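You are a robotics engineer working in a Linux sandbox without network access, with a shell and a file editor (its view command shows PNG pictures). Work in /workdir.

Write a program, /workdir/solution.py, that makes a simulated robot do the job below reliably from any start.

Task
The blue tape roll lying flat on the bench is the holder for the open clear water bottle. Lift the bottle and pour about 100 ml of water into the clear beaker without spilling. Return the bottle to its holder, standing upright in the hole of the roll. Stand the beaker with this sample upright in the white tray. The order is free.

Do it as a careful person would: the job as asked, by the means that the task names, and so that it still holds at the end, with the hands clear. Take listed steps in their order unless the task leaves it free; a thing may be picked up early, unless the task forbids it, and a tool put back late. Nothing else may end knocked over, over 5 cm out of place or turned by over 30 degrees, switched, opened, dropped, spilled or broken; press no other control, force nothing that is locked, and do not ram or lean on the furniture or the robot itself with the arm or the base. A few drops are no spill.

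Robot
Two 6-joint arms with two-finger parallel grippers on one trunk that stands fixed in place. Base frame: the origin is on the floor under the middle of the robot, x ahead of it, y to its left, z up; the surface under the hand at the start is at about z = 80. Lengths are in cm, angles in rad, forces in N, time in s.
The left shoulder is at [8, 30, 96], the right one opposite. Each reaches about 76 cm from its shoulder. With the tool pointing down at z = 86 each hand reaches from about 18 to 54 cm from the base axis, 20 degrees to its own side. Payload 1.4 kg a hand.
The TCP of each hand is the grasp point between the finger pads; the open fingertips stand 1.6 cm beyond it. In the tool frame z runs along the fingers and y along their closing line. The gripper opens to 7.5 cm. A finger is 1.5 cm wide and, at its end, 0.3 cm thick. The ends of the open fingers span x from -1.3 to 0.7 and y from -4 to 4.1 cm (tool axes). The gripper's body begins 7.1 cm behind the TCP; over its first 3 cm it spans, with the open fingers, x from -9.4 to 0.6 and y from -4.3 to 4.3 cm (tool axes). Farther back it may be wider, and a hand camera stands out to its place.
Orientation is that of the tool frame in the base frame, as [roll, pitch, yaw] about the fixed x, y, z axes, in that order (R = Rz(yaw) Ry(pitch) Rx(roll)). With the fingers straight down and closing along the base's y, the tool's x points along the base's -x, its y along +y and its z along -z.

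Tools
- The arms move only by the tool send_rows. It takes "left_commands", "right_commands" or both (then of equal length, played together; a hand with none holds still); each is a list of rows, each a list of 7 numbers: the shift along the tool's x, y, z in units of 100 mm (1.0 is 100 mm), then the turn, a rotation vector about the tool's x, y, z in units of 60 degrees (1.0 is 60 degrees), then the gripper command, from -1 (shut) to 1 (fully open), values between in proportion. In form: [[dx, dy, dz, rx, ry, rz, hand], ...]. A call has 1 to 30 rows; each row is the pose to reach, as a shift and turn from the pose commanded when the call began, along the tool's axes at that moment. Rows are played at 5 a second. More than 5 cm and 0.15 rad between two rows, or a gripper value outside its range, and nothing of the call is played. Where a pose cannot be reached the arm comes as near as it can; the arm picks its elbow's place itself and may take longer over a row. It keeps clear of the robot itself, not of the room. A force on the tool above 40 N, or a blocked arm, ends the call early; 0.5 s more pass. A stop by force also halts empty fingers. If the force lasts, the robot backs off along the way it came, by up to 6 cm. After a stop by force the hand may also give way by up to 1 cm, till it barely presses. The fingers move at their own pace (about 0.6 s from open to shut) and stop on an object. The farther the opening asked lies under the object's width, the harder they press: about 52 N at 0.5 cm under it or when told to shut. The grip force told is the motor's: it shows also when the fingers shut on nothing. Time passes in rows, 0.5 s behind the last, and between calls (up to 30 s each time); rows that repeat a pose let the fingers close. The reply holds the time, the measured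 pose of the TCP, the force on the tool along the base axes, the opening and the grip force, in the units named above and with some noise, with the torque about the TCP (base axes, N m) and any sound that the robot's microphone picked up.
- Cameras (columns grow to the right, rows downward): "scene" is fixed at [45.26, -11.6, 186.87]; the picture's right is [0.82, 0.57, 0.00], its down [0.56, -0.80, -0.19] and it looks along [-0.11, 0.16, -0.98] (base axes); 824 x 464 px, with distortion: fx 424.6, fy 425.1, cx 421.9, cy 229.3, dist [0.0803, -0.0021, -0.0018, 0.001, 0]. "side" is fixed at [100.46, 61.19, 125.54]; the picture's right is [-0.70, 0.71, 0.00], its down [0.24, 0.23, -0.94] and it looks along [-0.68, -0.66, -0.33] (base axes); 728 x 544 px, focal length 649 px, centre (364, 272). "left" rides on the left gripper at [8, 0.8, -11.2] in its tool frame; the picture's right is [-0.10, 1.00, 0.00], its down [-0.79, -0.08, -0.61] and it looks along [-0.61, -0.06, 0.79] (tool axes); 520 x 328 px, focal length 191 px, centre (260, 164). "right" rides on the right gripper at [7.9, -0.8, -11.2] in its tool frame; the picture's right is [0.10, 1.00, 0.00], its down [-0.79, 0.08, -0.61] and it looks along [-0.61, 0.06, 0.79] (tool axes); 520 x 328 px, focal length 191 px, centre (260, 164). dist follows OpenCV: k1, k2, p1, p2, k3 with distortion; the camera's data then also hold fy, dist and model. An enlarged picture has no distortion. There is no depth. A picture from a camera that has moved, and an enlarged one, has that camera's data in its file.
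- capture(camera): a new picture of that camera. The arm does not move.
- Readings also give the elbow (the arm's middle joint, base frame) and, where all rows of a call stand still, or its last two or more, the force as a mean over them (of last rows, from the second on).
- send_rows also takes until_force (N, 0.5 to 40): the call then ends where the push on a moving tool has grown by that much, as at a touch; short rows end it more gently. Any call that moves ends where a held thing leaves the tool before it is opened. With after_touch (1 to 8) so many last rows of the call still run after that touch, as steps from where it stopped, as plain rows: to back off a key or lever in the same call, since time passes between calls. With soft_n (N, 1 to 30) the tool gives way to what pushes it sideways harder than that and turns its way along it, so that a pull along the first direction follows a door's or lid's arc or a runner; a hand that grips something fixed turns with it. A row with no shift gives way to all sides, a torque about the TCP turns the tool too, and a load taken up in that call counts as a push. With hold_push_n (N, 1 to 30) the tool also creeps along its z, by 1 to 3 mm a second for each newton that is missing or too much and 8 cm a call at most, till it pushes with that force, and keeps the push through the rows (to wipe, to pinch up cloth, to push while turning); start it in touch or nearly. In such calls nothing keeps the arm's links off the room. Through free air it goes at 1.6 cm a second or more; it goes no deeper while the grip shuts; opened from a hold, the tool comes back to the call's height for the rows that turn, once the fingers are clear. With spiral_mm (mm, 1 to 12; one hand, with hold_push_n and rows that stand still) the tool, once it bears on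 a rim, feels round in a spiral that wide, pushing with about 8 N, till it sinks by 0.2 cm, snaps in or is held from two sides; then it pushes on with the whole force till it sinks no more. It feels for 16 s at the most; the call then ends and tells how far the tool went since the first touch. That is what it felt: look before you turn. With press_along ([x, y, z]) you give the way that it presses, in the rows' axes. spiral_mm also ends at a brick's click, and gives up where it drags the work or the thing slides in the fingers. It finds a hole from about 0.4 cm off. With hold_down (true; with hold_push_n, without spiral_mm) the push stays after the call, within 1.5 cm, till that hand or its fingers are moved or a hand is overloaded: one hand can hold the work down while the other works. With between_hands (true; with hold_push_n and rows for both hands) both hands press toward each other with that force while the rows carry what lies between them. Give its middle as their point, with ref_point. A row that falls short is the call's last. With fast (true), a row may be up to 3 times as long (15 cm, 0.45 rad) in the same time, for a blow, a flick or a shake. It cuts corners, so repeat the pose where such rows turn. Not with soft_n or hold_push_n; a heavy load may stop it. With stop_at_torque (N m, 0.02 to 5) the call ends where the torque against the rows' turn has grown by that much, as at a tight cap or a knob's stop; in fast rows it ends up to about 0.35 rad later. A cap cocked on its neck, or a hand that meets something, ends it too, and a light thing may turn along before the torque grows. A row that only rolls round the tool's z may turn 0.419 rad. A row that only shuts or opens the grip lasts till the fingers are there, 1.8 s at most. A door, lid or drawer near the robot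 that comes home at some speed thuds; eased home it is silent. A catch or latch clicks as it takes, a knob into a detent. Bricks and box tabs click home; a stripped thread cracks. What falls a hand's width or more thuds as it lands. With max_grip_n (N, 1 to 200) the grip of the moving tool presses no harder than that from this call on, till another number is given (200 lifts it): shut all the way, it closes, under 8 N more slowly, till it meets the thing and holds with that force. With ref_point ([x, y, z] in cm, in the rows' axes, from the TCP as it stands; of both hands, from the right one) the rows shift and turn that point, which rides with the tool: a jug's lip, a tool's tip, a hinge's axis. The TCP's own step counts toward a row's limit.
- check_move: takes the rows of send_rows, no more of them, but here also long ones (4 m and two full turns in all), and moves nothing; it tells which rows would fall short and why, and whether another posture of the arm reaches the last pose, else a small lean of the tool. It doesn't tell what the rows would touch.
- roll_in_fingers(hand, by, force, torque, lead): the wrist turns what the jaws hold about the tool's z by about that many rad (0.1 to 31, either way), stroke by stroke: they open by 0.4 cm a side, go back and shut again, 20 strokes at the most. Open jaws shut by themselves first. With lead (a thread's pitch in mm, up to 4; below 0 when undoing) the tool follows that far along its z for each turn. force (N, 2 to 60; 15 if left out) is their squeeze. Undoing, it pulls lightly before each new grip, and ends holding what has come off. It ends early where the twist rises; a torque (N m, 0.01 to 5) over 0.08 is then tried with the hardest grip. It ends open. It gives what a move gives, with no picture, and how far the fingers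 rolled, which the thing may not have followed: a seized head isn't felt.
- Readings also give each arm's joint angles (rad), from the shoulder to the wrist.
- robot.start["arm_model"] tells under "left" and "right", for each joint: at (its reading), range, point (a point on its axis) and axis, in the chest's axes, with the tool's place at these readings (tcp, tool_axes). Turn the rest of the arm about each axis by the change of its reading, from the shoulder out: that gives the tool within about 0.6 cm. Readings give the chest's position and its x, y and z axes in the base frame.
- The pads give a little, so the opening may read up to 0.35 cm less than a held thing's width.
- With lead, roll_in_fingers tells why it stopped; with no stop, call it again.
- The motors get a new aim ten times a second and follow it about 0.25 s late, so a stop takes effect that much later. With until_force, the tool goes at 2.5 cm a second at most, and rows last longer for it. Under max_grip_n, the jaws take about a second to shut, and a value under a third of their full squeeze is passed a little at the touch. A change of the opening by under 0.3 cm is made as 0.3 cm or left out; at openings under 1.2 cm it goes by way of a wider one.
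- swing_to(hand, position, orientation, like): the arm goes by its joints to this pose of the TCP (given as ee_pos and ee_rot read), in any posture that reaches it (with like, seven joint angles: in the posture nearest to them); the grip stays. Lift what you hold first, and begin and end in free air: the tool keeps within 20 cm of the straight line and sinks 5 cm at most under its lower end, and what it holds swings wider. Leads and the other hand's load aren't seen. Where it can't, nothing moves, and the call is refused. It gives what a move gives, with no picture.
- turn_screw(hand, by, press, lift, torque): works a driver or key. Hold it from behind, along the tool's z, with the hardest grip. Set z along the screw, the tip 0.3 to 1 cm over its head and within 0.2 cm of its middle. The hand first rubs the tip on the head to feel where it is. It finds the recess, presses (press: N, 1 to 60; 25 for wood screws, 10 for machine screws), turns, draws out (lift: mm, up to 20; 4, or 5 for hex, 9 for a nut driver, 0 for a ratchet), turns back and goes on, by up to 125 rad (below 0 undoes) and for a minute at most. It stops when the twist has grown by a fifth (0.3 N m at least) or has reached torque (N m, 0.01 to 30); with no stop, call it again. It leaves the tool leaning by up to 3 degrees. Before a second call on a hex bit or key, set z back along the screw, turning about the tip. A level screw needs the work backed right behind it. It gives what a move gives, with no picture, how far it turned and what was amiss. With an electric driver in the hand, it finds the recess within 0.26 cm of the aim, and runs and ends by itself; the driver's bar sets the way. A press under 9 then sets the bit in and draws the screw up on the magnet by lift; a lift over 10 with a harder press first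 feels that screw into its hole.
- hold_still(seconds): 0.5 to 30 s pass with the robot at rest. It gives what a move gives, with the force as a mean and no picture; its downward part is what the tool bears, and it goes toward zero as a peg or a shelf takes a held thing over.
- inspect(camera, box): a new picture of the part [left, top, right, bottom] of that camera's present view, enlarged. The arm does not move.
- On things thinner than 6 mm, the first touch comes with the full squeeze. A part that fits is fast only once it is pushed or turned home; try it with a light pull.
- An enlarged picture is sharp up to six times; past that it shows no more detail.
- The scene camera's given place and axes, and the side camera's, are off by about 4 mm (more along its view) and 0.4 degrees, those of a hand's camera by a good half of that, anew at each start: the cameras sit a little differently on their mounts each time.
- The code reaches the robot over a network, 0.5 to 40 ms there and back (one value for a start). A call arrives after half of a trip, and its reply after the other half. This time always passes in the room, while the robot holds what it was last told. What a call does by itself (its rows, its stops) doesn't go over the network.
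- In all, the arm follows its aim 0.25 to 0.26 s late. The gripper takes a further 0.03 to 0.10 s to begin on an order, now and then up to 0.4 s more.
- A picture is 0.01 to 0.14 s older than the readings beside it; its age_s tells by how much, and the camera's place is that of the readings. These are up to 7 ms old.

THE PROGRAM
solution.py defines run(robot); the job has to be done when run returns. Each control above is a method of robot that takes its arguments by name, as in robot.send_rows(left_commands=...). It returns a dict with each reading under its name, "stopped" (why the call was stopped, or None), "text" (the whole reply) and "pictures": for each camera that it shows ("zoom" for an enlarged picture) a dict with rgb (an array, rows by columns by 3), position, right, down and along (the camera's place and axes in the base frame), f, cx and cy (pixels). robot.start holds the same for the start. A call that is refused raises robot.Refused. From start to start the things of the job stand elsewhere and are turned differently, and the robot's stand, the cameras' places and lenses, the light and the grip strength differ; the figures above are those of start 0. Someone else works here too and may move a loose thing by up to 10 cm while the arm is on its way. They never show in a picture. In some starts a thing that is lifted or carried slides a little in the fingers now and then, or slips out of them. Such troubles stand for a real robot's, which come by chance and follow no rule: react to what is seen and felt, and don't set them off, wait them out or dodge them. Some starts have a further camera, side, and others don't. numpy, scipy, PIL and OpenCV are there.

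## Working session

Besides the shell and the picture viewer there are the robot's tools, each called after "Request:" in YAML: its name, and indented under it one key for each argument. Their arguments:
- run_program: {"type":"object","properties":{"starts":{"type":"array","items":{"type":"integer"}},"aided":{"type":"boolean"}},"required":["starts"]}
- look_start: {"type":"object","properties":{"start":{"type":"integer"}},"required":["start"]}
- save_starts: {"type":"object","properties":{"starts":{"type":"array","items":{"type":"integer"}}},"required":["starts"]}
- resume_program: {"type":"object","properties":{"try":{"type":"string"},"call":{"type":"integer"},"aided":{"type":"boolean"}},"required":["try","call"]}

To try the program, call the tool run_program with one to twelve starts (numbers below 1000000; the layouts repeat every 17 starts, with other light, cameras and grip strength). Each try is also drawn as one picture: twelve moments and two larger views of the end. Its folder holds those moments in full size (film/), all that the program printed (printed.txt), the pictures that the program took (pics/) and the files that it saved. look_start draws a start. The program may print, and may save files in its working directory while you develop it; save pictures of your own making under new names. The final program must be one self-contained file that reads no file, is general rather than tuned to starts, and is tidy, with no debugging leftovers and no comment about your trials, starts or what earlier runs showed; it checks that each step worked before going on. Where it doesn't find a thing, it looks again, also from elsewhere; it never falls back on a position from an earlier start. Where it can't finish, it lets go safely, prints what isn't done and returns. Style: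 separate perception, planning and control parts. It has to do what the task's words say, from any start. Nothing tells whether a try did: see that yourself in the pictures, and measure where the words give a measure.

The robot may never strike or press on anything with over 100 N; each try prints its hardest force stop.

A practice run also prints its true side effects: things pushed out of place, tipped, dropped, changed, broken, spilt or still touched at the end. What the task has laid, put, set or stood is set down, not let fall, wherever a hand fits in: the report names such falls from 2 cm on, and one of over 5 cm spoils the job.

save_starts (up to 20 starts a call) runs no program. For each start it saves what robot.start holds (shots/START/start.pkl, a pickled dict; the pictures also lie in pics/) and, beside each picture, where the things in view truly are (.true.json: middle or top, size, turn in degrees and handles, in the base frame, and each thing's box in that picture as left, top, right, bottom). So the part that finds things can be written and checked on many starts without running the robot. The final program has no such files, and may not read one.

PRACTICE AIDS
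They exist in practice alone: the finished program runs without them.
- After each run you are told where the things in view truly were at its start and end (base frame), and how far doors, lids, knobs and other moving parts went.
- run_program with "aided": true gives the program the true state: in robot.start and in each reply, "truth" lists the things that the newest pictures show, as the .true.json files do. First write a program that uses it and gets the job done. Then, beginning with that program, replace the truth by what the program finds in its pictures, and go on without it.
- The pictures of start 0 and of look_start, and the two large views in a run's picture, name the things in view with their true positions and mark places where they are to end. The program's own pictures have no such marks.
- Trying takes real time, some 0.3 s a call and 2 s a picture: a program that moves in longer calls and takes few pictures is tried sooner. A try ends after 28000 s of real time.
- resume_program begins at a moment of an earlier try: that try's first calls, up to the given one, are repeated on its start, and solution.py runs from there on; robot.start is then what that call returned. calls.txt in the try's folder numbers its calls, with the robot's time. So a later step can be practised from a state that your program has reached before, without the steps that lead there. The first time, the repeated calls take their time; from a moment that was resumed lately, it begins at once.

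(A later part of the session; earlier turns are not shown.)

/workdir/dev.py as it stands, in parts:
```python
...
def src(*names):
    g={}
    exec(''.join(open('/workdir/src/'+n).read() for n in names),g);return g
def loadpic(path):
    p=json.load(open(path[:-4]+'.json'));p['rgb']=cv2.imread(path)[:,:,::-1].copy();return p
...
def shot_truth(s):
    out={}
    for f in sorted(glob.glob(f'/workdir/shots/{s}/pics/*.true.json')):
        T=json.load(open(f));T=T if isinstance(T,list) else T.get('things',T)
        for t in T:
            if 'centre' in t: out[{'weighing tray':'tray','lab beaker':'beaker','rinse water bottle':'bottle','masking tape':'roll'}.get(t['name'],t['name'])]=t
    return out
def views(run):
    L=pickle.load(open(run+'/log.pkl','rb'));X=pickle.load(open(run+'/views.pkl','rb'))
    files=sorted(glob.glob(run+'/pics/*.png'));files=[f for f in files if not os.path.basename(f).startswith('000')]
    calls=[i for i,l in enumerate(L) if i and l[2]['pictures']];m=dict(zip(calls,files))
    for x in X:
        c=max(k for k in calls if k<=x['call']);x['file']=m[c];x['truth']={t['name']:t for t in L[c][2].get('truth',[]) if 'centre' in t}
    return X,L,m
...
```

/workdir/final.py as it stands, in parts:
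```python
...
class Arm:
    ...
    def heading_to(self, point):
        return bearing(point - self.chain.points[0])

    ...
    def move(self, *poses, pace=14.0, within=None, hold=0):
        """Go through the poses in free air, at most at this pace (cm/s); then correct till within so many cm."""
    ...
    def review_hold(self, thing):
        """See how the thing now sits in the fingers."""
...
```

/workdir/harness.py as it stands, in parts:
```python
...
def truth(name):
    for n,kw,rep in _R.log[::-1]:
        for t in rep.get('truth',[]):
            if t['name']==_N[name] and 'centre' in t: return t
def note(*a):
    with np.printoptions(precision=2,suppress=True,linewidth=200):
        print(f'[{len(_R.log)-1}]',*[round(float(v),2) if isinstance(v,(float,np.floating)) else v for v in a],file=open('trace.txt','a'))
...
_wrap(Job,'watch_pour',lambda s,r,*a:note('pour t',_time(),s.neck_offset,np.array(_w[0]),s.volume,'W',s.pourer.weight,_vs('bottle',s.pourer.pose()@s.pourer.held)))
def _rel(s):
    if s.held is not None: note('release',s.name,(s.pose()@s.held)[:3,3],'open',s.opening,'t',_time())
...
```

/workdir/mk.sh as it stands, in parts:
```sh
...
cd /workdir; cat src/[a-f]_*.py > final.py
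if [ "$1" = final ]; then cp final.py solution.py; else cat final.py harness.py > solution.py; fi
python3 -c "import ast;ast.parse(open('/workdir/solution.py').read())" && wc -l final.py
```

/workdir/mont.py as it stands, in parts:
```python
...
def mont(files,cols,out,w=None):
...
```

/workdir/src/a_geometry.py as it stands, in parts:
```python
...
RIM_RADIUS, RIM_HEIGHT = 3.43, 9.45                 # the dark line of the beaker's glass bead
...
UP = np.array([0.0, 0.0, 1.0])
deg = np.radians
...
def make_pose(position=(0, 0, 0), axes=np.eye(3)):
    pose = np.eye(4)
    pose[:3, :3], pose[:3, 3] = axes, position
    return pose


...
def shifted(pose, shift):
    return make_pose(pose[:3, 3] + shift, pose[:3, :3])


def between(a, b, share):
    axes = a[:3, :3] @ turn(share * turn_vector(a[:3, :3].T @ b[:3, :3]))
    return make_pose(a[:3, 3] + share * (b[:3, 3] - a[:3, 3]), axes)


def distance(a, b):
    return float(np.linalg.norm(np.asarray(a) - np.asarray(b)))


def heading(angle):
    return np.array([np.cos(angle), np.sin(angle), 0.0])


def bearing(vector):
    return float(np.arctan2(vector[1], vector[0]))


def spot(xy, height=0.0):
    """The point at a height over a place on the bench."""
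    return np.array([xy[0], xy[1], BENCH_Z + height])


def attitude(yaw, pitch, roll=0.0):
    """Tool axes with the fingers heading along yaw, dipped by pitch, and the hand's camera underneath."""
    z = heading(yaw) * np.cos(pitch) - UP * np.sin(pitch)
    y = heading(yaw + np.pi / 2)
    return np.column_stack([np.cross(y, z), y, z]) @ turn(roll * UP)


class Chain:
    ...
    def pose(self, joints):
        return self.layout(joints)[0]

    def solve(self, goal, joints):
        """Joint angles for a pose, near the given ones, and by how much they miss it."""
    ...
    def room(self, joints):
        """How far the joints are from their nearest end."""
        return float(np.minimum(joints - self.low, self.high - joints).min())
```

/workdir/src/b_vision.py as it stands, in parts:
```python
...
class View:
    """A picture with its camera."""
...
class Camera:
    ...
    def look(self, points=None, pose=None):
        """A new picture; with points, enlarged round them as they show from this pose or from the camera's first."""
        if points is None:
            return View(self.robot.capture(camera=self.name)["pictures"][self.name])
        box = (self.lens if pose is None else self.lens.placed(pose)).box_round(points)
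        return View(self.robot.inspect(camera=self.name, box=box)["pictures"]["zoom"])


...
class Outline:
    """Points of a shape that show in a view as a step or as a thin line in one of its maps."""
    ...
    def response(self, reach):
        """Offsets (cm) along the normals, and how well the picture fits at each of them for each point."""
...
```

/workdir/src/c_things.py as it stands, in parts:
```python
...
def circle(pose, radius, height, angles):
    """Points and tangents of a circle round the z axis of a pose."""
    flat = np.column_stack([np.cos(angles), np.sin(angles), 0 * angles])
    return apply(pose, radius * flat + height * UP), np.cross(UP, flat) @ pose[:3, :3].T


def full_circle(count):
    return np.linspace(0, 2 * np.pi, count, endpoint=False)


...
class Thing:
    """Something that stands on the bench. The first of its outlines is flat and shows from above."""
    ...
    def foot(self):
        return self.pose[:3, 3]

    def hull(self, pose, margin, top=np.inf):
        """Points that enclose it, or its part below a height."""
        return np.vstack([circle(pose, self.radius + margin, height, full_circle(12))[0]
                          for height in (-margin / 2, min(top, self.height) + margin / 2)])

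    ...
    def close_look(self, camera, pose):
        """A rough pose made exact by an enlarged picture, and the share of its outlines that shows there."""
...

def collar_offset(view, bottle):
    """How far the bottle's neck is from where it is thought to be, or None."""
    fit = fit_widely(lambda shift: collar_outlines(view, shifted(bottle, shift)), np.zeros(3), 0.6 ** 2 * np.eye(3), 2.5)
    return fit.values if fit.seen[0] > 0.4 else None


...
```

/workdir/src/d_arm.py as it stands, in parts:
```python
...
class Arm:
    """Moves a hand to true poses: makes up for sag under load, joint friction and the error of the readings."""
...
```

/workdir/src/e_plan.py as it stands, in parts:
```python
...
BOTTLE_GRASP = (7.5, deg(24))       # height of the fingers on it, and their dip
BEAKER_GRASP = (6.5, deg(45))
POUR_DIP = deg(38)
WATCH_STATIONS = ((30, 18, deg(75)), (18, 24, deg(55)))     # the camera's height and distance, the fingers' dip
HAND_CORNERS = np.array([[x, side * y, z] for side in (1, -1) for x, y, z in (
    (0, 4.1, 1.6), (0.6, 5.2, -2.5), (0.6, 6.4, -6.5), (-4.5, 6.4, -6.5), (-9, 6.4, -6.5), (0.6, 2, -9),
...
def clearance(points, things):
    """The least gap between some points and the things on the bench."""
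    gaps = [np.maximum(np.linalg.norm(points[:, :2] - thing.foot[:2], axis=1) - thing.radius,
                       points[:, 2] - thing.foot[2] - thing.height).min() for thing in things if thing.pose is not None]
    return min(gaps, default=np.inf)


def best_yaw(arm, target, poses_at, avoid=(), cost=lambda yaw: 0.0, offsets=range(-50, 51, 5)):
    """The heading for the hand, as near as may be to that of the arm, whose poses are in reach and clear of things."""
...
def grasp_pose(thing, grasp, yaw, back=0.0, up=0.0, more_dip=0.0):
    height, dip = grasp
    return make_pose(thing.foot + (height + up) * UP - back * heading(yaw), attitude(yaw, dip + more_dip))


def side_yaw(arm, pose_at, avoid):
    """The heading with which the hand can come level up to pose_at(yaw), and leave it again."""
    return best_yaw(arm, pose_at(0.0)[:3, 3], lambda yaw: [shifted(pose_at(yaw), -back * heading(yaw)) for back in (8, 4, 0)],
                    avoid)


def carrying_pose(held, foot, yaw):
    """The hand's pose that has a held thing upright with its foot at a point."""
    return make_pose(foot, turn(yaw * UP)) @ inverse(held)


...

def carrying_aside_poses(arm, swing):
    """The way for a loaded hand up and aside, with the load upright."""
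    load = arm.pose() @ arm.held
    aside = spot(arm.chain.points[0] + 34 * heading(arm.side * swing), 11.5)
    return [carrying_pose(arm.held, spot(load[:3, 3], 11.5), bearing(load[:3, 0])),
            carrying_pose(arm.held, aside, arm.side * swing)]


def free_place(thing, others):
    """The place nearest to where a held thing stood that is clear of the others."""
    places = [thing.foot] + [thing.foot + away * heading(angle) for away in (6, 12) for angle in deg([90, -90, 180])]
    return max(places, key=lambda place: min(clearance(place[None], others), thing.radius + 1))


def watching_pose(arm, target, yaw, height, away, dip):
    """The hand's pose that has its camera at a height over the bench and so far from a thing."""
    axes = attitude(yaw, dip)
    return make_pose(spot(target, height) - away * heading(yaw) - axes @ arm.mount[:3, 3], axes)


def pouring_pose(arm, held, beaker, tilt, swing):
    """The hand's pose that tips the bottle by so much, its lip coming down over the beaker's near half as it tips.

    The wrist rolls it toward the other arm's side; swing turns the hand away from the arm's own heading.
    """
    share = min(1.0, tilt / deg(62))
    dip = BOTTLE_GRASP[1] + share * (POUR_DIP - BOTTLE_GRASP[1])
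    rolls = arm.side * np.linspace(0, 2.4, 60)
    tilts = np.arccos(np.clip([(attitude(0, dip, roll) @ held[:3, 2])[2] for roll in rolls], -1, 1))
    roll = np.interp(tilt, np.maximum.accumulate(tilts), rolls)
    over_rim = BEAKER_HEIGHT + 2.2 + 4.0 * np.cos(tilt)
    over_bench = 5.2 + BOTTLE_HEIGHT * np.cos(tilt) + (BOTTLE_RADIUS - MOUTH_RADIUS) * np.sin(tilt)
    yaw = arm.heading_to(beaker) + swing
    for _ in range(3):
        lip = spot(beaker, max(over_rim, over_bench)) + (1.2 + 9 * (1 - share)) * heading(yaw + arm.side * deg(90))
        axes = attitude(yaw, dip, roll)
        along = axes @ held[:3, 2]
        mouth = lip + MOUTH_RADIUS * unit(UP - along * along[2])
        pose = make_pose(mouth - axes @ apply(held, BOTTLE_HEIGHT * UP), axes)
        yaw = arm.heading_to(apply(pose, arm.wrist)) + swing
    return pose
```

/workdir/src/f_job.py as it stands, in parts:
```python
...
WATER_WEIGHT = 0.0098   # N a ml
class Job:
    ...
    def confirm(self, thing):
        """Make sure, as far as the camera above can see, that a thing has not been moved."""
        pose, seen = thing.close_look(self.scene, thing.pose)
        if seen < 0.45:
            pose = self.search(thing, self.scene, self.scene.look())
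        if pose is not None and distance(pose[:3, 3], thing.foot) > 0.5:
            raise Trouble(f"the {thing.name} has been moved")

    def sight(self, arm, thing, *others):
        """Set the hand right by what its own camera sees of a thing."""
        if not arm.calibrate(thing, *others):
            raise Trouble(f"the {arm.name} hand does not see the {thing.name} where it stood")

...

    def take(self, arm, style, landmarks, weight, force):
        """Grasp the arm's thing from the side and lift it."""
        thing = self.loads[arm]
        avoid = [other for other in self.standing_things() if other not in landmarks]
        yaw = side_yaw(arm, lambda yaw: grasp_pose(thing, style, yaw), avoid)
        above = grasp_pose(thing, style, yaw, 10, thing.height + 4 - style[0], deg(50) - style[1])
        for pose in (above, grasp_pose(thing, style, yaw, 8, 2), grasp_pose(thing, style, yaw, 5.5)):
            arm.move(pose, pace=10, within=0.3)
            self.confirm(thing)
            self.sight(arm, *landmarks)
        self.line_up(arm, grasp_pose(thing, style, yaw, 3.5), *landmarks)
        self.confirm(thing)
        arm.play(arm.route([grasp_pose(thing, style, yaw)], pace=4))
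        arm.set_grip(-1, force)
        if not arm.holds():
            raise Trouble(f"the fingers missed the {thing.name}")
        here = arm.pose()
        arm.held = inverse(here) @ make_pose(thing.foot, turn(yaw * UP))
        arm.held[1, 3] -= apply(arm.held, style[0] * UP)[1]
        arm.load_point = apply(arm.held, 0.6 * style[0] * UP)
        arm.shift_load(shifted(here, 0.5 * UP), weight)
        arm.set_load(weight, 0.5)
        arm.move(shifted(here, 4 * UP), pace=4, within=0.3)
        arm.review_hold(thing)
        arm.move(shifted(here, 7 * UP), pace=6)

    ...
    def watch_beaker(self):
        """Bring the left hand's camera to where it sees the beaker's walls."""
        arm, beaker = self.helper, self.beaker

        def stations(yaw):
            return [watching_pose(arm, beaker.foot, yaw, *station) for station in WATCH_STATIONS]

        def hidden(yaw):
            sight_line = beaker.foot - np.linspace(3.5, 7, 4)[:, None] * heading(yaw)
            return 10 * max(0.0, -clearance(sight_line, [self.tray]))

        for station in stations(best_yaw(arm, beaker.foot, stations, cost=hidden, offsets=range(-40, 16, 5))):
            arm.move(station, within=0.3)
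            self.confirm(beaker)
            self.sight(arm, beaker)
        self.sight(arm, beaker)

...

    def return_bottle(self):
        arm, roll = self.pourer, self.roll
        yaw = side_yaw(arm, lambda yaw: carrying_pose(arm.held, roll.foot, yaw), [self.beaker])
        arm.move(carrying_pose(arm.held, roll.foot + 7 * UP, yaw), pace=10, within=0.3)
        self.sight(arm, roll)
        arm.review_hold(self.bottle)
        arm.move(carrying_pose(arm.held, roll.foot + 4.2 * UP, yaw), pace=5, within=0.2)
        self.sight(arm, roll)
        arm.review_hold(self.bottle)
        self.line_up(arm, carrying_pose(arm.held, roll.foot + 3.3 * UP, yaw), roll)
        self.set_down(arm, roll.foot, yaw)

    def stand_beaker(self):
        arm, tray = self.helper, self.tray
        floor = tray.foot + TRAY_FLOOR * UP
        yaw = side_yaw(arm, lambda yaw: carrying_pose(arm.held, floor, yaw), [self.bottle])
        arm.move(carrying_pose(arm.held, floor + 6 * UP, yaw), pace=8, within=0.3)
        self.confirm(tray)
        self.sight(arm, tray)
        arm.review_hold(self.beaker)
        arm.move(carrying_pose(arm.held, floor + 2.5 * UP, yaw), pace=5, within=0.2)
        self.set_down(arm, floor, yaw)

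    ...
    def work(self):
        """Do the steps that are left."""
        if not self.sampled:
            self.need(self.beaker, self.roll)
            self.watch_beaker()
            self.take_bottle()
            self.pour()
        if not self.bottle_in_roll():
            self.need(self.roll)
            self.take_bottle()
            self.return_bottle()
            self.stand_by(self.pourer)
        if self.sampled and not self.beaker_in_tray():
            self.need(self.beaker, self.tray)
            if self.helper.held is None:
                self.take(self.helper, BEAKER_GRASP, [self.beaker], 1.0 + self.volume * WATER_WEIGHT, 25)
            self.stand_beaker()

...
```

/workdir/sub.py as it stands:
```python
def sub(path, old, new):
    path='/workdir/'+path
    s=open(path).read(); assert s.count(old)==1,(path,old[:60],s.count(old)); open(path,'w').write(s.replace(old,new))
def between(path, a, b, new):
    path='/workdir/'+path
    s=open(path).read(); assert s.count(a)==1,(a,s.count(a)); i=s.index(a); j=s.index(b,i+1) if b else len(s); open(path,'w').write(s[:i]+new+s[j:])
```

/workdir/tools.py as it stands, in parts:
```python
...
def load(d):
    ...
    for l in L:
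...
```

View /workdir/v/a.png

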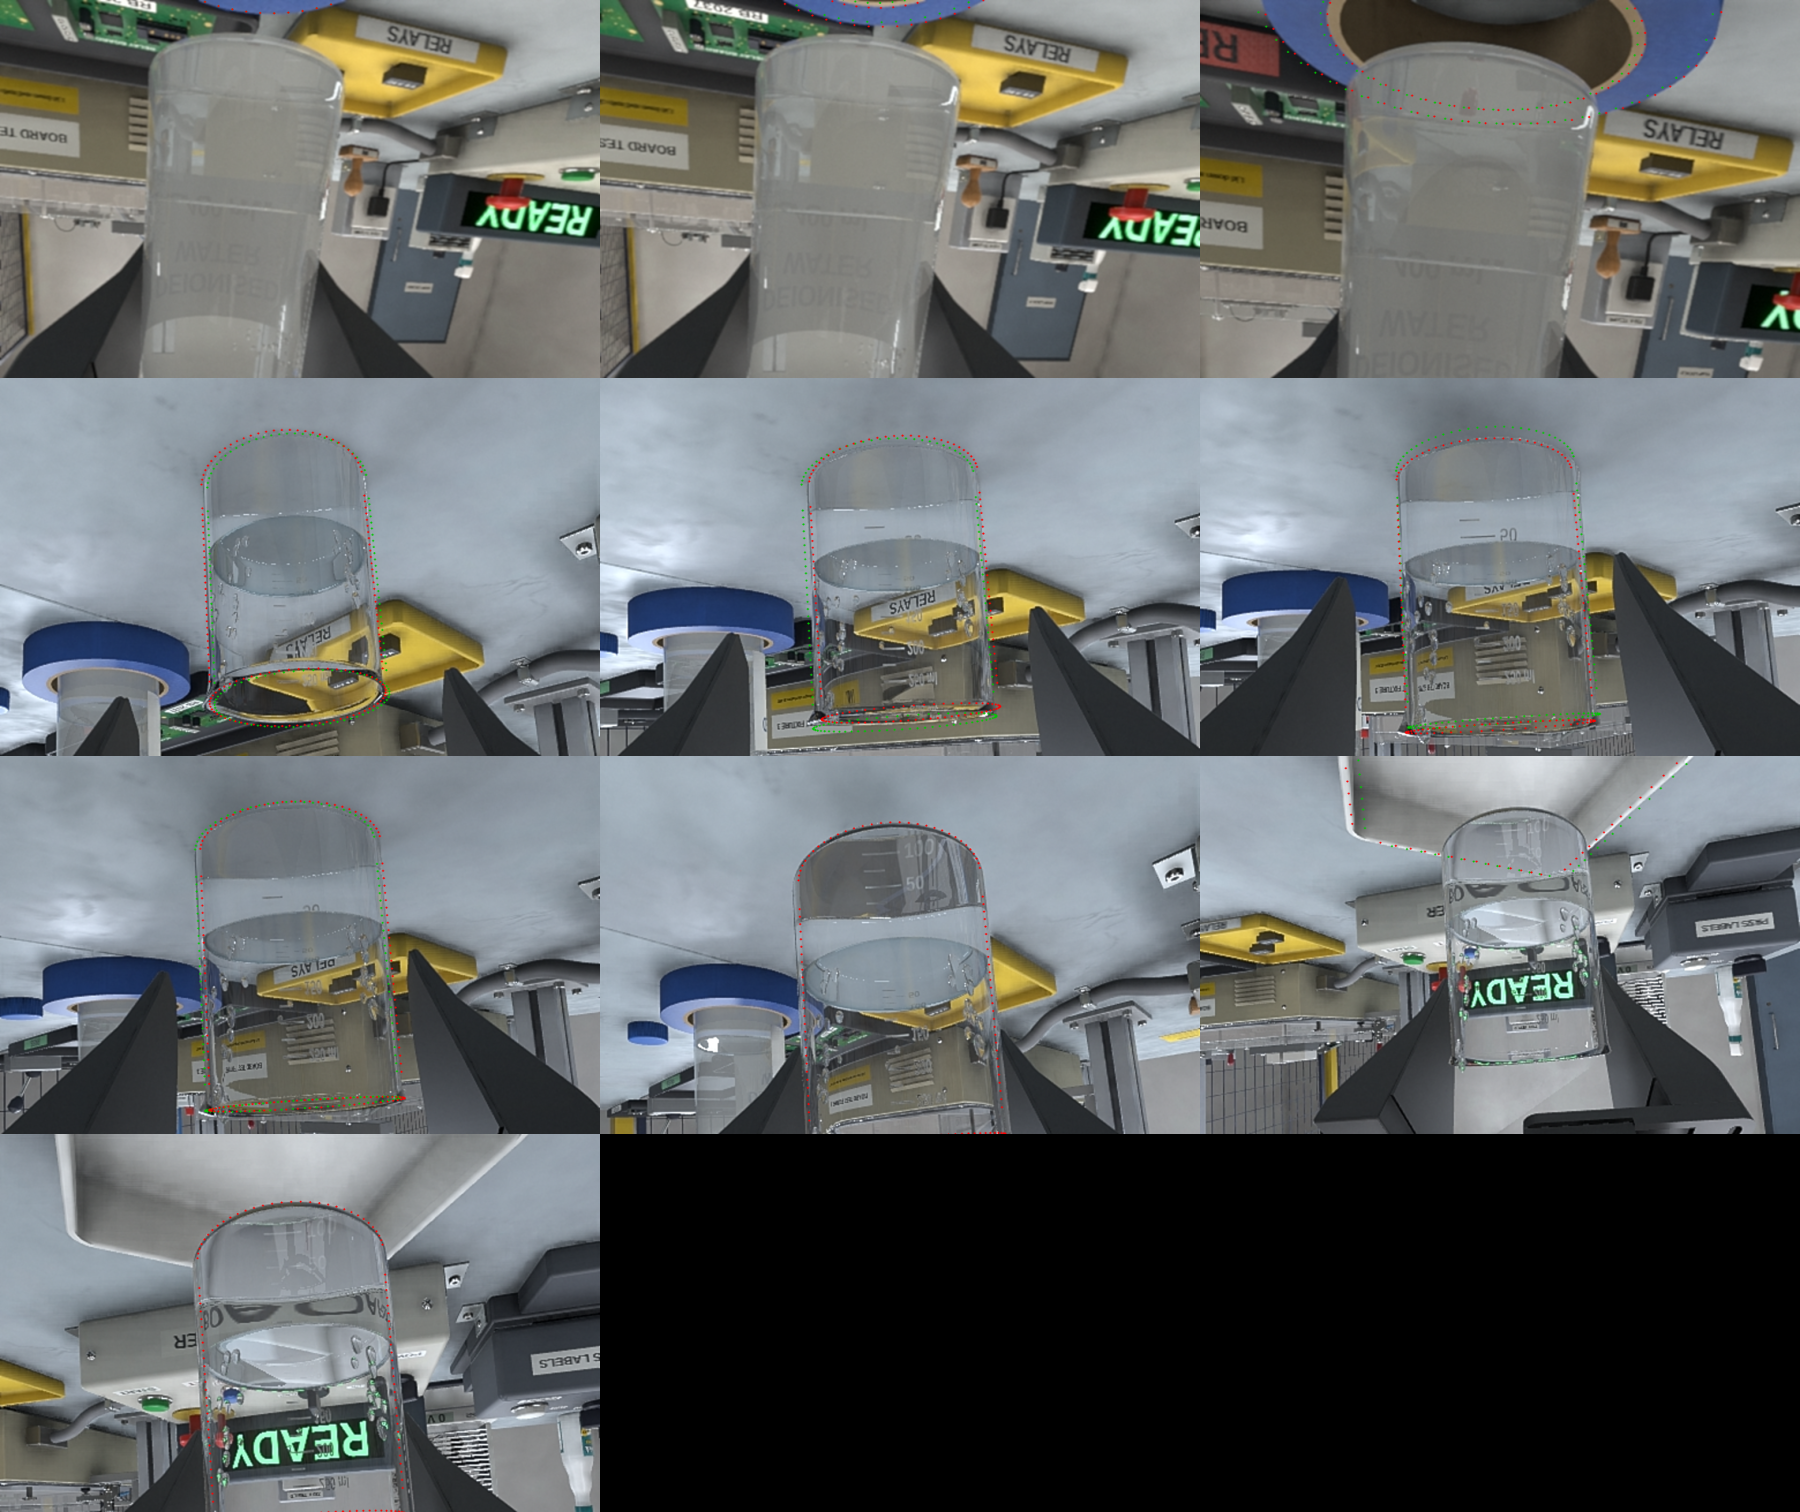

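```bash
cd /workdir && python3 - <<'EOF'
from dev import *
for s in range(17):
    t=shot_truth(s).get('beaker');print(s,{k:v for k,v in t.items() if k not in('name','box')})
X,L,m=views('runs/013_start2')
a=cv2.imread(m[126]);b=cv2.imread(m[114]);c=cv2.imread(m[120])
cv2.imwrite('v/a.png',np.vstack([cv2.resize(a[150:328,100:440],None,fx=4,fy=4,interpolation=cv2.INTER_CUBIC),cv2.resize(b[170:328,100:440],None,fx=4,fy=4,interpolation=cv2.INTER_CUBIC)]))
EOF
ls runs/013_start2/film
```

```text
0 {'centre': [44.6, -1.1, 84.7], 'size': [7.5, 7.1, 9.5], 'yaw': -160.0, 'tilt': 0, 'foot_top_z': [80.0, 89.5]}
1 {'centre': [44.9, 0.1, 84.7], 'size': [7.5, 7.1, 9.5], 'yaw': 67.0, 'tilt': 0, 'foot_top_z': [80.0, 89.5]}
2 {'centre': [43.6, -2.8, 84.7], 'size': [7.5, 7.1, 9.5], 'yaw': 55.0, 'tilt': 0, 'foot_top_z': [80.0, 89.5]}
3 {'centre': [50.8, -6.0, 84.7], 'size': [7.5, 7.1, 9.5], 'yaw': -173.0, 'tilt': 0, 'foot_top_z': [80.0, 89.5]}
4 {'centre': [43.1, 2.8, 84.7], 'size': [7.5, 7.1, 9.5], 'yaw': 54.0, 'tilt': 0, 'foot_top_z': [80.0, 89.5]}
5 {'centre': [52.2, -4.9, 84.7], 'size': [7.5, 7.1, 9.5], 'yaw': 83.0, 'tilt': 0, 'foot_top_z': [80.0, 89.5]}
6 {'centre': [41.7, 3.0, 84.7], 'size': [7.5, 7.1, 9.5], 'yaw': 161.0, 'tilt': 0, 'foot_top_z': [80.0, 89.5]}
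7 {'centre': [45.8, 3.5, 84.7], 'size': [7.5, 7.1, 9.5], 'yaw': 59.0, 'tilt': 0, 'foot_top_z': [80.0, 89.5]}
8 {'centre': [41.3, 8.0, 84.7], 'size': [7.5, 7.1, 9.5], 'yaw': -144.0, 'tilt': 0, 'foot_top_z': [80.0, 89.5]}
9 {'centre': [48.3, 4.1, 84.7], 'size': [7.5, 7.1, 9.5], 'yaw': 81.0, 'tilt': 0, 'foot_top_z': [80.0, 89.5]}
10 {'centre': [49.6, 4.6, 84.7], 'size': [7.5, 7.1, 9.5], 'yaw': 120.0, 'tilt': 0, 'foot_top_z': [80.0, 89.5]}
11 {'centre': [42.1, 10.1, 84.7], 'size': [7.5, 7.1, 9.5], 'yaw': 17.0, 'tilt': 0, 'foot_top_z': [80.0, 89.5]}
12 {'centre': [52.6, 6.7, 84.7], 'size': [7.5, 7.1, 9.5], 'yaw': 20.0, 'tilt': 0, 'foot_top_z': [80.0, 89.5]}
13 {'centre': [41.5, -8.2, 84.7], 'size': [7.5, 7.1, 9.5], 'yaw': -46.0, 'tilt': 0, 'foot_top_z': [80.0, 89.5]}
14 {'centre': [46.3, 4.4, 84.7], 'size': [7.5, 7.1, 9.5], 'yaw': 138.0, 'tilt': 0, 'foot_top_z': [80.0, 89.5]}
15 {'centre': [45.6, -1.7, 84.7], 'size': [7.5, 7.1, 9.5], 'yaw': 138.0, 'tilt': 0, 'foot_top_z': [80.0, 89.5]}
16 {'centre': [42.5, -2.9, 84.7], 'size': [7.5, 7.1, 9.5], 'yaw': -114.0, 'tilt': 0, 'foot_top_z': [80.0, 89.5]}
00_0s.png
01_16s.png
02_29s.png
03_51s.png
04_70s.png
05_83s.png
06_104s.png
07_112s.png
08_135s.png
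09_159s.png
10_178s.png
11_189s.png
```

View /workdir/v/a.png

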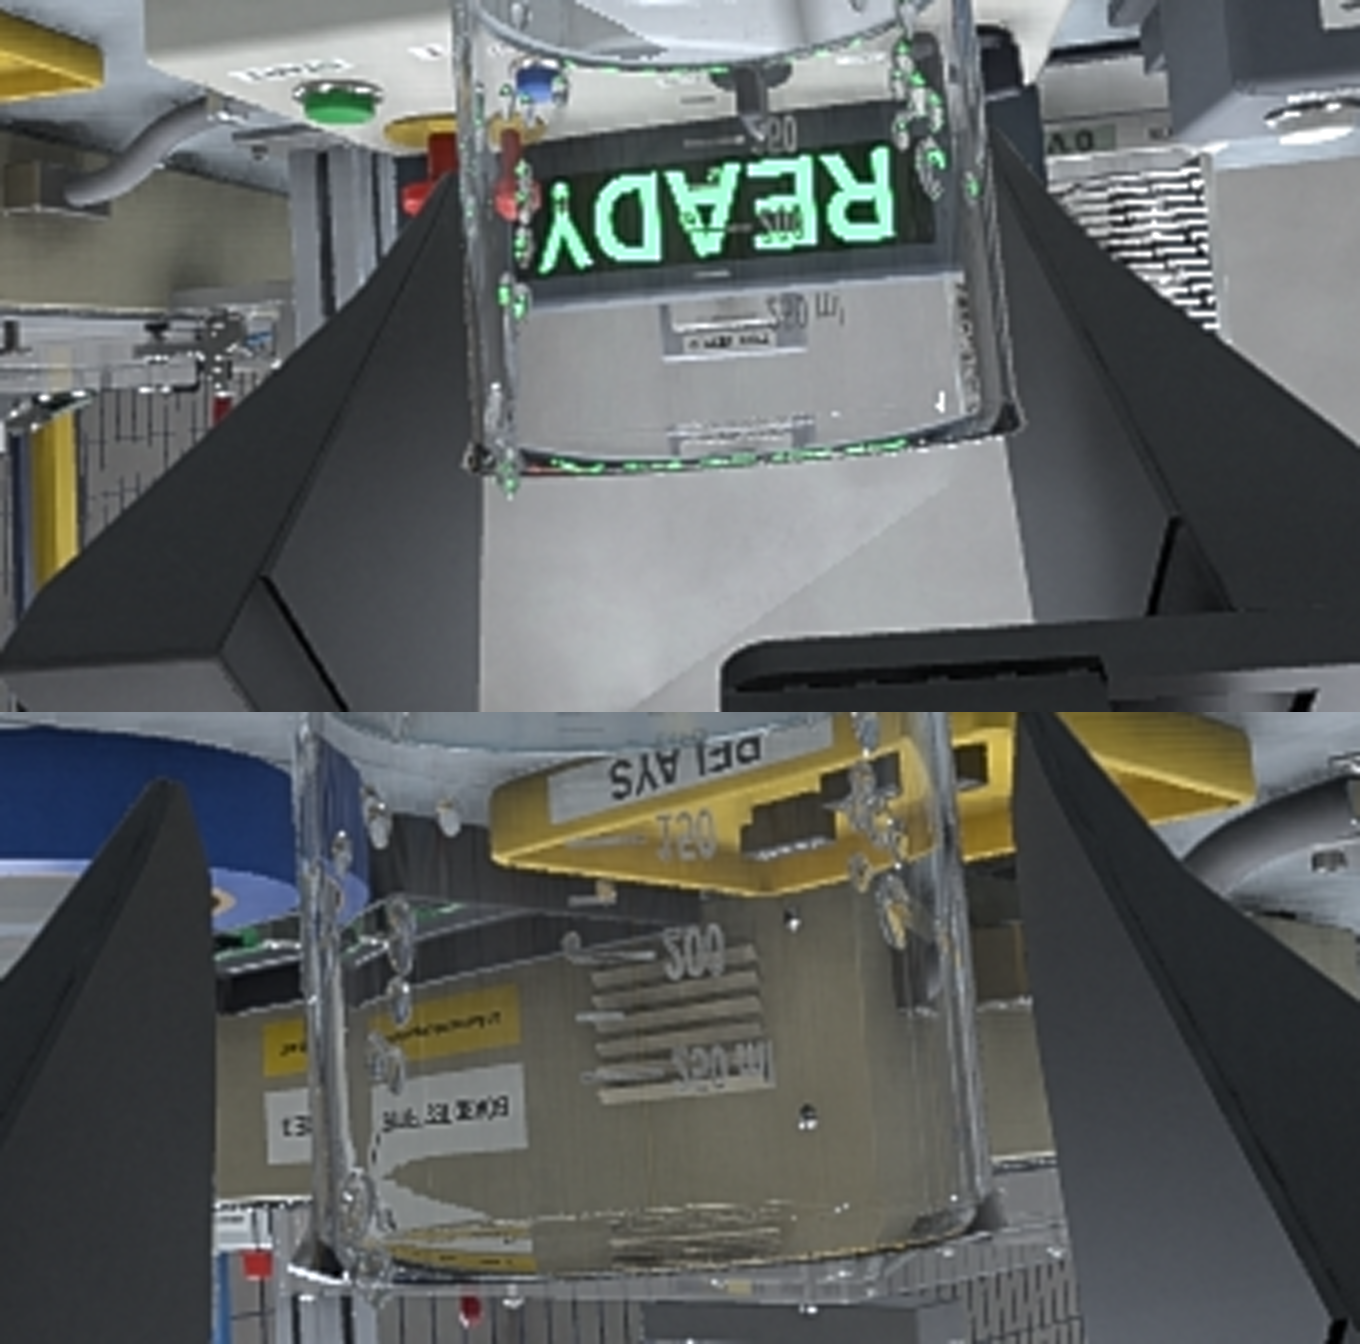

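```bash
cd /workdir && cat > t11.py <<'EOF'
from dev import *
g=src('a_geometry.py','b_vision.py','c_things.py','d_arm.py','e_plan.py');globals().update(g)
class R: start=pickle.load(open('shots/0/start.pkl','rb'))
arm=Arm(R,'left');print(np.degrees(arm.chain.low),np.degrees(arm.chain.high))
for z in (6.5,13.5,21):
  for dip in (24,30,35,40,45,50,55,60,75):
    line=f'z {z} dip {dip}: '
    for off in (0,15,30,45):
        ok=[]
        for r in range(16,80):
            j,miss=arm.chain.solve(make_pose(spot(arm.chain.points[0]+r*heading(-.6),z),attitude(-.6+deg(off),deg(dip))),arm.joints+[-.6,0,0,0,0,0])
            if miss<.05 and arm.chain.room(j)>.08: ok.append(r)
        line+=f' off{off} {min(ok,default=0)}-{max(ok,default=0)}({len(ok)})'
    print(line)
EOF
python3 t11.py
python3 - <<'EOF'
from dev import *
from mont import mont
ims=[]
for run,cs in (('013_start2',(6,10)),('013_start1',(6,10)),('011_start8',(6,10))):
    X,L,m=views('runs/'+run)
    for c in cs: ims.append(cv2.imread(m[c]))
mont(ims,2,'v/a.png',700)
EOF
```

```text
[-148.  -88.    2.  -88.    2. -118.] [173. 118. 175.  88. 178. 118.]
z 6.5 dip 24:  off0 32-73(42) off15 31-73(43) off30 27-71(45) off45 17-67(51)
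z 6.5 dip 30:  off0 29-71(43) off15 28-71(44) off30 24-69(46) off45 16-66(51)
z 6.5 dip 35:  off0 27-70(44) off15 25-69(45) off30 16-67(52) off45 16-65(50)
z 6.5 dip 40:  off0 23-68(46) off15 21-67(47) off30 16-66(51) off45 16-63(48)
z 6.5 dip 45:  off0 16-66(51) off15 16-66(51) off30 16-64(49) off45 16-62(47)
z 6.5 dip 50:  off0 16-64(49) off15 16-64(49) off30 16-62(47) off45 16-60(45)
z 6.5 dip 55:  off0 16-62(47) off15 16-61(46) off30 16-60(45) off45 16-59(44)
z 6.5 dip 60:  off0 16-60(45) off15 16-59(44) off30 16-58(43) off45 16-57(42)
z 6.5 dip 75:  off0 16-53(38) off15 16-53(38) off30 16-53(38) off45 16-52(37)
z 13.5 dip 24:  off0 20-72(53) off15 16-71(56) off30 16-70(55) off45 17-66(50)
z 13.5 dip 30:  off0 18-70(53) off15 16-69(54) off30 16-68(53) off45 16-64(49)
z 13.5 dip 35:  off0 16-68(53) off15 16-68(53) off30 16-66(51) off45 16-63(48)
z 13.5 dip 40:  off0 16-66(51) off15 16-66(51) off30 16-64(49) off45 16-61(46)
z 13.5 dip 45:  off0 16-64(49) off15 16-63(48) off30 16-62(47) off45 16-59(44)
z 13.5 dip 50:  off0 16-62(47) off15 16-61(46) off30 16-60(45) off45 16-58(43)
z 13.5 dip 55:  off0 16-59(44) off15 16-59(44) off30 16-58(43) off45 16-56(41)
z 13.5 dip 60:  off0 16-57(42) off15 16-57(42) off30 16-56(41) off45 16-54(39)
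z 13.5 dip 75:  off0 16-50(35) off15 16-50(35) off30 16-50(35) off45 16-49(34)
z 21 dip 24:  off0 16-70(55) off15 16-69(54) off30 16-67(52) off45 19-64(46)
z 21 dip 30:  off0 16-67(52) off15 16-67(52) off30 16-65(50) off45 18-61(44)
z 21 dip 35:  off0 16-65(50) off15 16-65(50) off30 16-63(48) off45 17-59(43)
z 21 dip 40:  off0 16-63(48) off15 16-62(47) off30 16-61(46) off45 16-58(43)
z 21 dip 45:  off0 16-61(46) off15 16-60(45) off30 16-58(43) off45 16-56(41)
z 21 dip 50:  off0 16-58(43) off15 16-58(43) off30 16-56(41) off45 16-54(39)
z 21 dip 55:  off0 16-56(41) off15 16-55(40) off30 16-54(39) off45 16-52(37)
z 21 dip 60:  off0 16-53(38) off15 16-53(38) off30 16-52(37) off45 16-50(35)
z 21 dip 75:  off0 16-44(29) off15 16-44(29) off30 16-43(28) off45 16-42(27)
```

View /workdir/v/a.png

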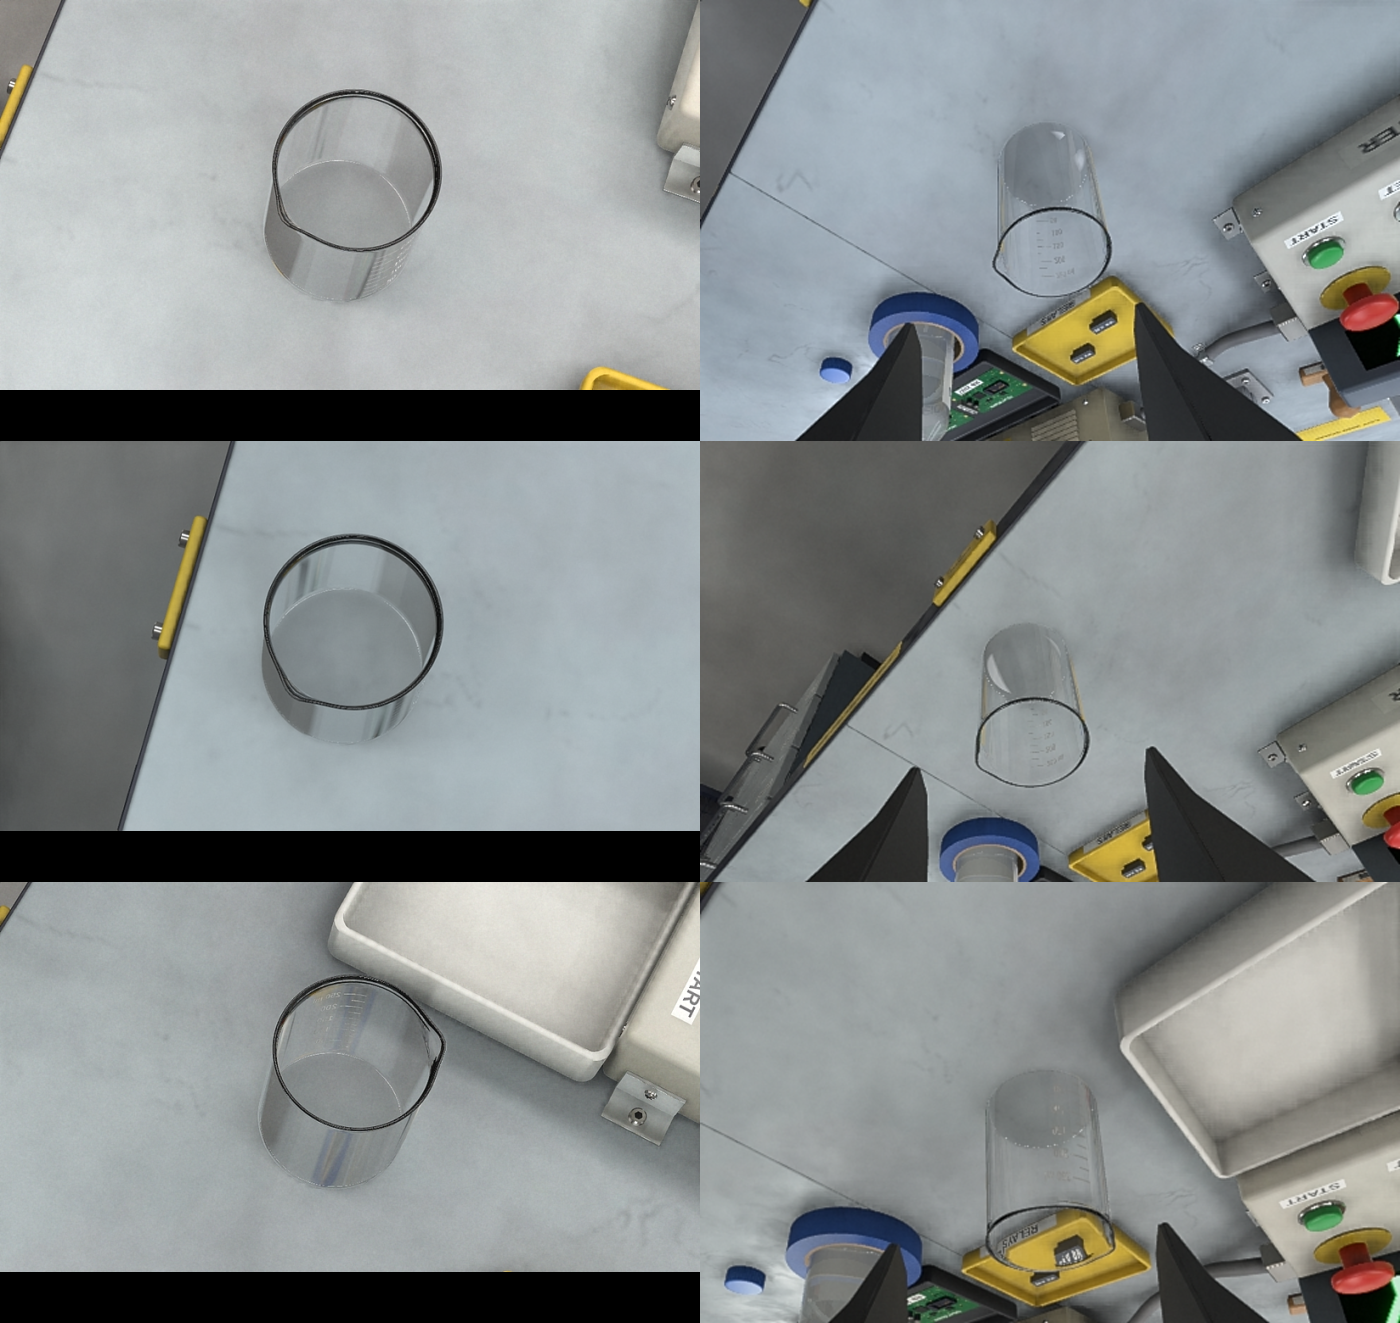

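```bash
cd /workdir && python3 - <<'EOF'
from sub import *
sub('src/c_things.py','''def collar_offset(''','''def spout_bearing(view, beaker):
    """Which way the spout points: there the rim's line leaves its circle."""
    angles = full_circle(120)
    offsets, answer = Outline(view, *circle(beaker, RIM_RADIUS, RIM_HEIGHT, angles), "light", "low line", 0.06, 0.09).response(0.6)
    answer = np.clip(answer, 0, 0.5)
    gain = sum(np.roll(answer[:, np.argmin(abs(offsets - bulge))] - answer[:, np.argmin(abs(offsets))], step)
               for step, bulge in zip(range(-3, 4), (0.15, 0.25, 0.34, 0.38, 0.34, 0.25, 0.15)))
    return angles[np.argmax(gain)] + bearing(beaker[:3, 0])


def collar_offset(''')
sub('src/e_plan.py','BEAKER_GRASP = (6.5, deg(45))','BEAKER_GRASP = (6.5, deg(36))')
sub('src/e_plan.py','''WATCH_STATIONS = ((30, 18, deg(75)), (18, 24, deg(55)))     # the camera's height and distance, the fingers' dip
''','')
between('src/e_plan.py','def side_yaw(','def carrying_pose(','''def side_yaw(arm, pose_at, avoid, cost=lambda yaw: 0.0):
    """The heading with which the hand can come level up to pose_at(yaw), and leave it again."""
    def way_in(yaw):
        return [shifted(pose_at(yaw), up * UP - back * heading(yaw)) for back, up in ((8, 2), (5.5, 0), (2.5, 0), (0, 0), (0, 7))]

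    return best_yaw(arm, pose_at(0.0)[:3, 3], way_in, avoid, cost)


def spout_cost(spout):
    """Against headings that put the beaker's spout on the closing line, where it would fill the open fingers."""
    return lambda yaw: 8 * max(0.0, 35 - np.degrees(np.arcsin(abs(np.cos(yaw - spout)))))


''')
sub('src/e_plan.py','''def pouring_pose(''','''def beaker_watching_poses(arm, beaker, tray):
    """A pose high enough to find the beaker from, then one from which its walls show against the bench."""
    far = np.clip((distance(beaker.foot[:2], arm.chain.points[0, :2]) - 48) / 18, 0, 1)

    def poses(yaw):
        return [watching_pose(arm, beaker.foot, yaw, 30 - 6 * far, 18 + 8 * far, deg(75 - 23 * far)),
                watching_pose(arm, beaker.foot, yaw, 18, 24, deg(55))]

    def hidden(yaw):
        return 10 * max(0.0, -clearance(beaker.foot - np.linspace(3.5, 7, 4)[:, None] * heading(yaw), [tray]))

    return poses(best_yaw(arm, beaker.foot, poses, cost=hidden, offsets=range(-40, 16, 5)))


def pouring_pose(''')
between('src/f_job.py','        arm, beaker = self.helper, self.beaker\n','            arm.move(station','''        arm, beaker = self.helper, self.beaker
        for station in beaker_watching_poses(arm, beaker, self.tray):
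''')
sub('src/f_job.py','def take(self, arm, style, landmarks, weight, force):','def take(self, arm, style, landmarks, weight, force, yaw_cost=lambda yaw: 0.0):')
sub('src/f_job.py','grasp_pose(thing, style, yaw), avoid)','grasp_pose(thing, style, yaw), avoid, yaw_cost)')
sub('src/f_job.py','''        self.sight(arm, roll)
        arm.review_hold(self.bottle)
        arm.move(carrying_pose(arm.held, roll.foot + 4.2''','''        arm.review_hold(self.bottle)
        arm.move(carrying_pose(arm.held, roll.foot + 4.2''')
sub('src/f_job.py','''    def return_bottle(''','''    def take_beaker(self):
        if self.helper.held is None:
            spout = spout_bearing(self.scene.look(self.beaker.hull(self.beaker.pose, 2.5)), self.beaker.pose)
            self.take(self.helper, BEAKER_GRASP, [self.beaker], 1.1 + self.volume * WATER_WEIGHT, 25, spout_cost(spout))

    def return_bottle(''')
sub('src/f_job.py','''            if self.helper.held is None:
                self.take(self.helper, BEAKER_GRASP, [self.beaker], 1.0 + self.volume * WATER_WEIGHT, 25)
''','''            self.take_beaker()
''')
sub('src/f_job.py','''        arm.move(carrying_pose(arm.held, floor + 6 * UP, yaw), pace=8, within=0.3)
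        self.confirm(tray)
        self.sight(arm, tray)
        arm.review_hold(self.beaker)
''','''        arm.move(raised_pose(arm, 10), *(carrying_pose(arm.held, floor + up * UP, yaw) for up in (10, 5.5)), pace=10, within=0.3)
        self.confirm(tray)
        self.sight(arm, tray)
        arm.review_hold(self.beaker)
''')
between('src/e_plan.py','def carrying_aside_poses(','def free_place(','''def raised_pose(arm, height):
    """The hand's pose that has its load upright, at a height over where it is now."""
    load = arm.pose() @ arm.held
    return carrying_pose(arm.held, spot(load[:3, 3], height), bearing(load[:3, 0]))


def carrying_aside_poses(arm, swing):
    """The way for a loaded hand up and aside."""
    aside = spot(arm.chain.points[0] + 34 * heading(arm.side * swing), 11.5)
    return [raised_pose(arm, 11.5), carrying_pose(arm.held, aside, arm.side * swing)]


''')
sub('harness.py','def _rel(s):','''_sb=spout_bearing
def spout_bearing(v,p):
    r=_sb(v,p);t=truth('beaker');note('spout',np.degrees(r)%360,t and (t['yaw']+180)%360);return r
_sy=side_yaw
def side_yaw(arm,f,*a):
    r=_sy(arm,f,*a);note('yaw',arm.name,np.degrees(r),'off',np.degrees(r-arm.heading_to(f(0)[:3,3])));return r
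def _rel(s):''')
EOF
./mk.sh; python3 - <<'EOF'
from dev import *
g=src('a_geometry.py','b_vision.py','c_things.py');globals().update(g)
B=Thing('beaker',rim_outlines,0,0,3.6,9.5)
for run in sorted(glob.glob('runs/0*'))[-10:]:
    try: X,L,m=views(run)
    except Exception as e: continue
    for c in (6,):
        v=View(loadpic(m[c]))
        class C: look=lambda s,p:v
        t=[x for x in L[c][2]['truth'] if x['name']=='lab beaker'][0]
        p,seen=B.close_look(C(),make_pose(spot(t['centre'])))
        print(run,seen,np.degrees(spout_bearing(v,p)),(t['yaw']+180)%360)
EOF
```

```text
1169 final.py
runs/008_start1 0.953125 246.00000000609498 247.0
runs/008_start8 0.9375 36.00000000574366 36.0
runs/009_start1 0.953125 246.00000000609532 247.0
runs/010_start1 0.953125 246.00000000609532 247.0
runs/011_start2 0.953125 237.00000000623183 235.0
runs/011_start8 0.9375 36.00000000574436 36.0
runs/012_start1 0.953125 246.00000000607395 247.0
runs/012_start2 0.953125 237.00000000623177 235.0
runs/013_start1 0.953125 246.00000000607716 247.0
runs/013_start2 0.953125 237.00000000623157 235.0
```

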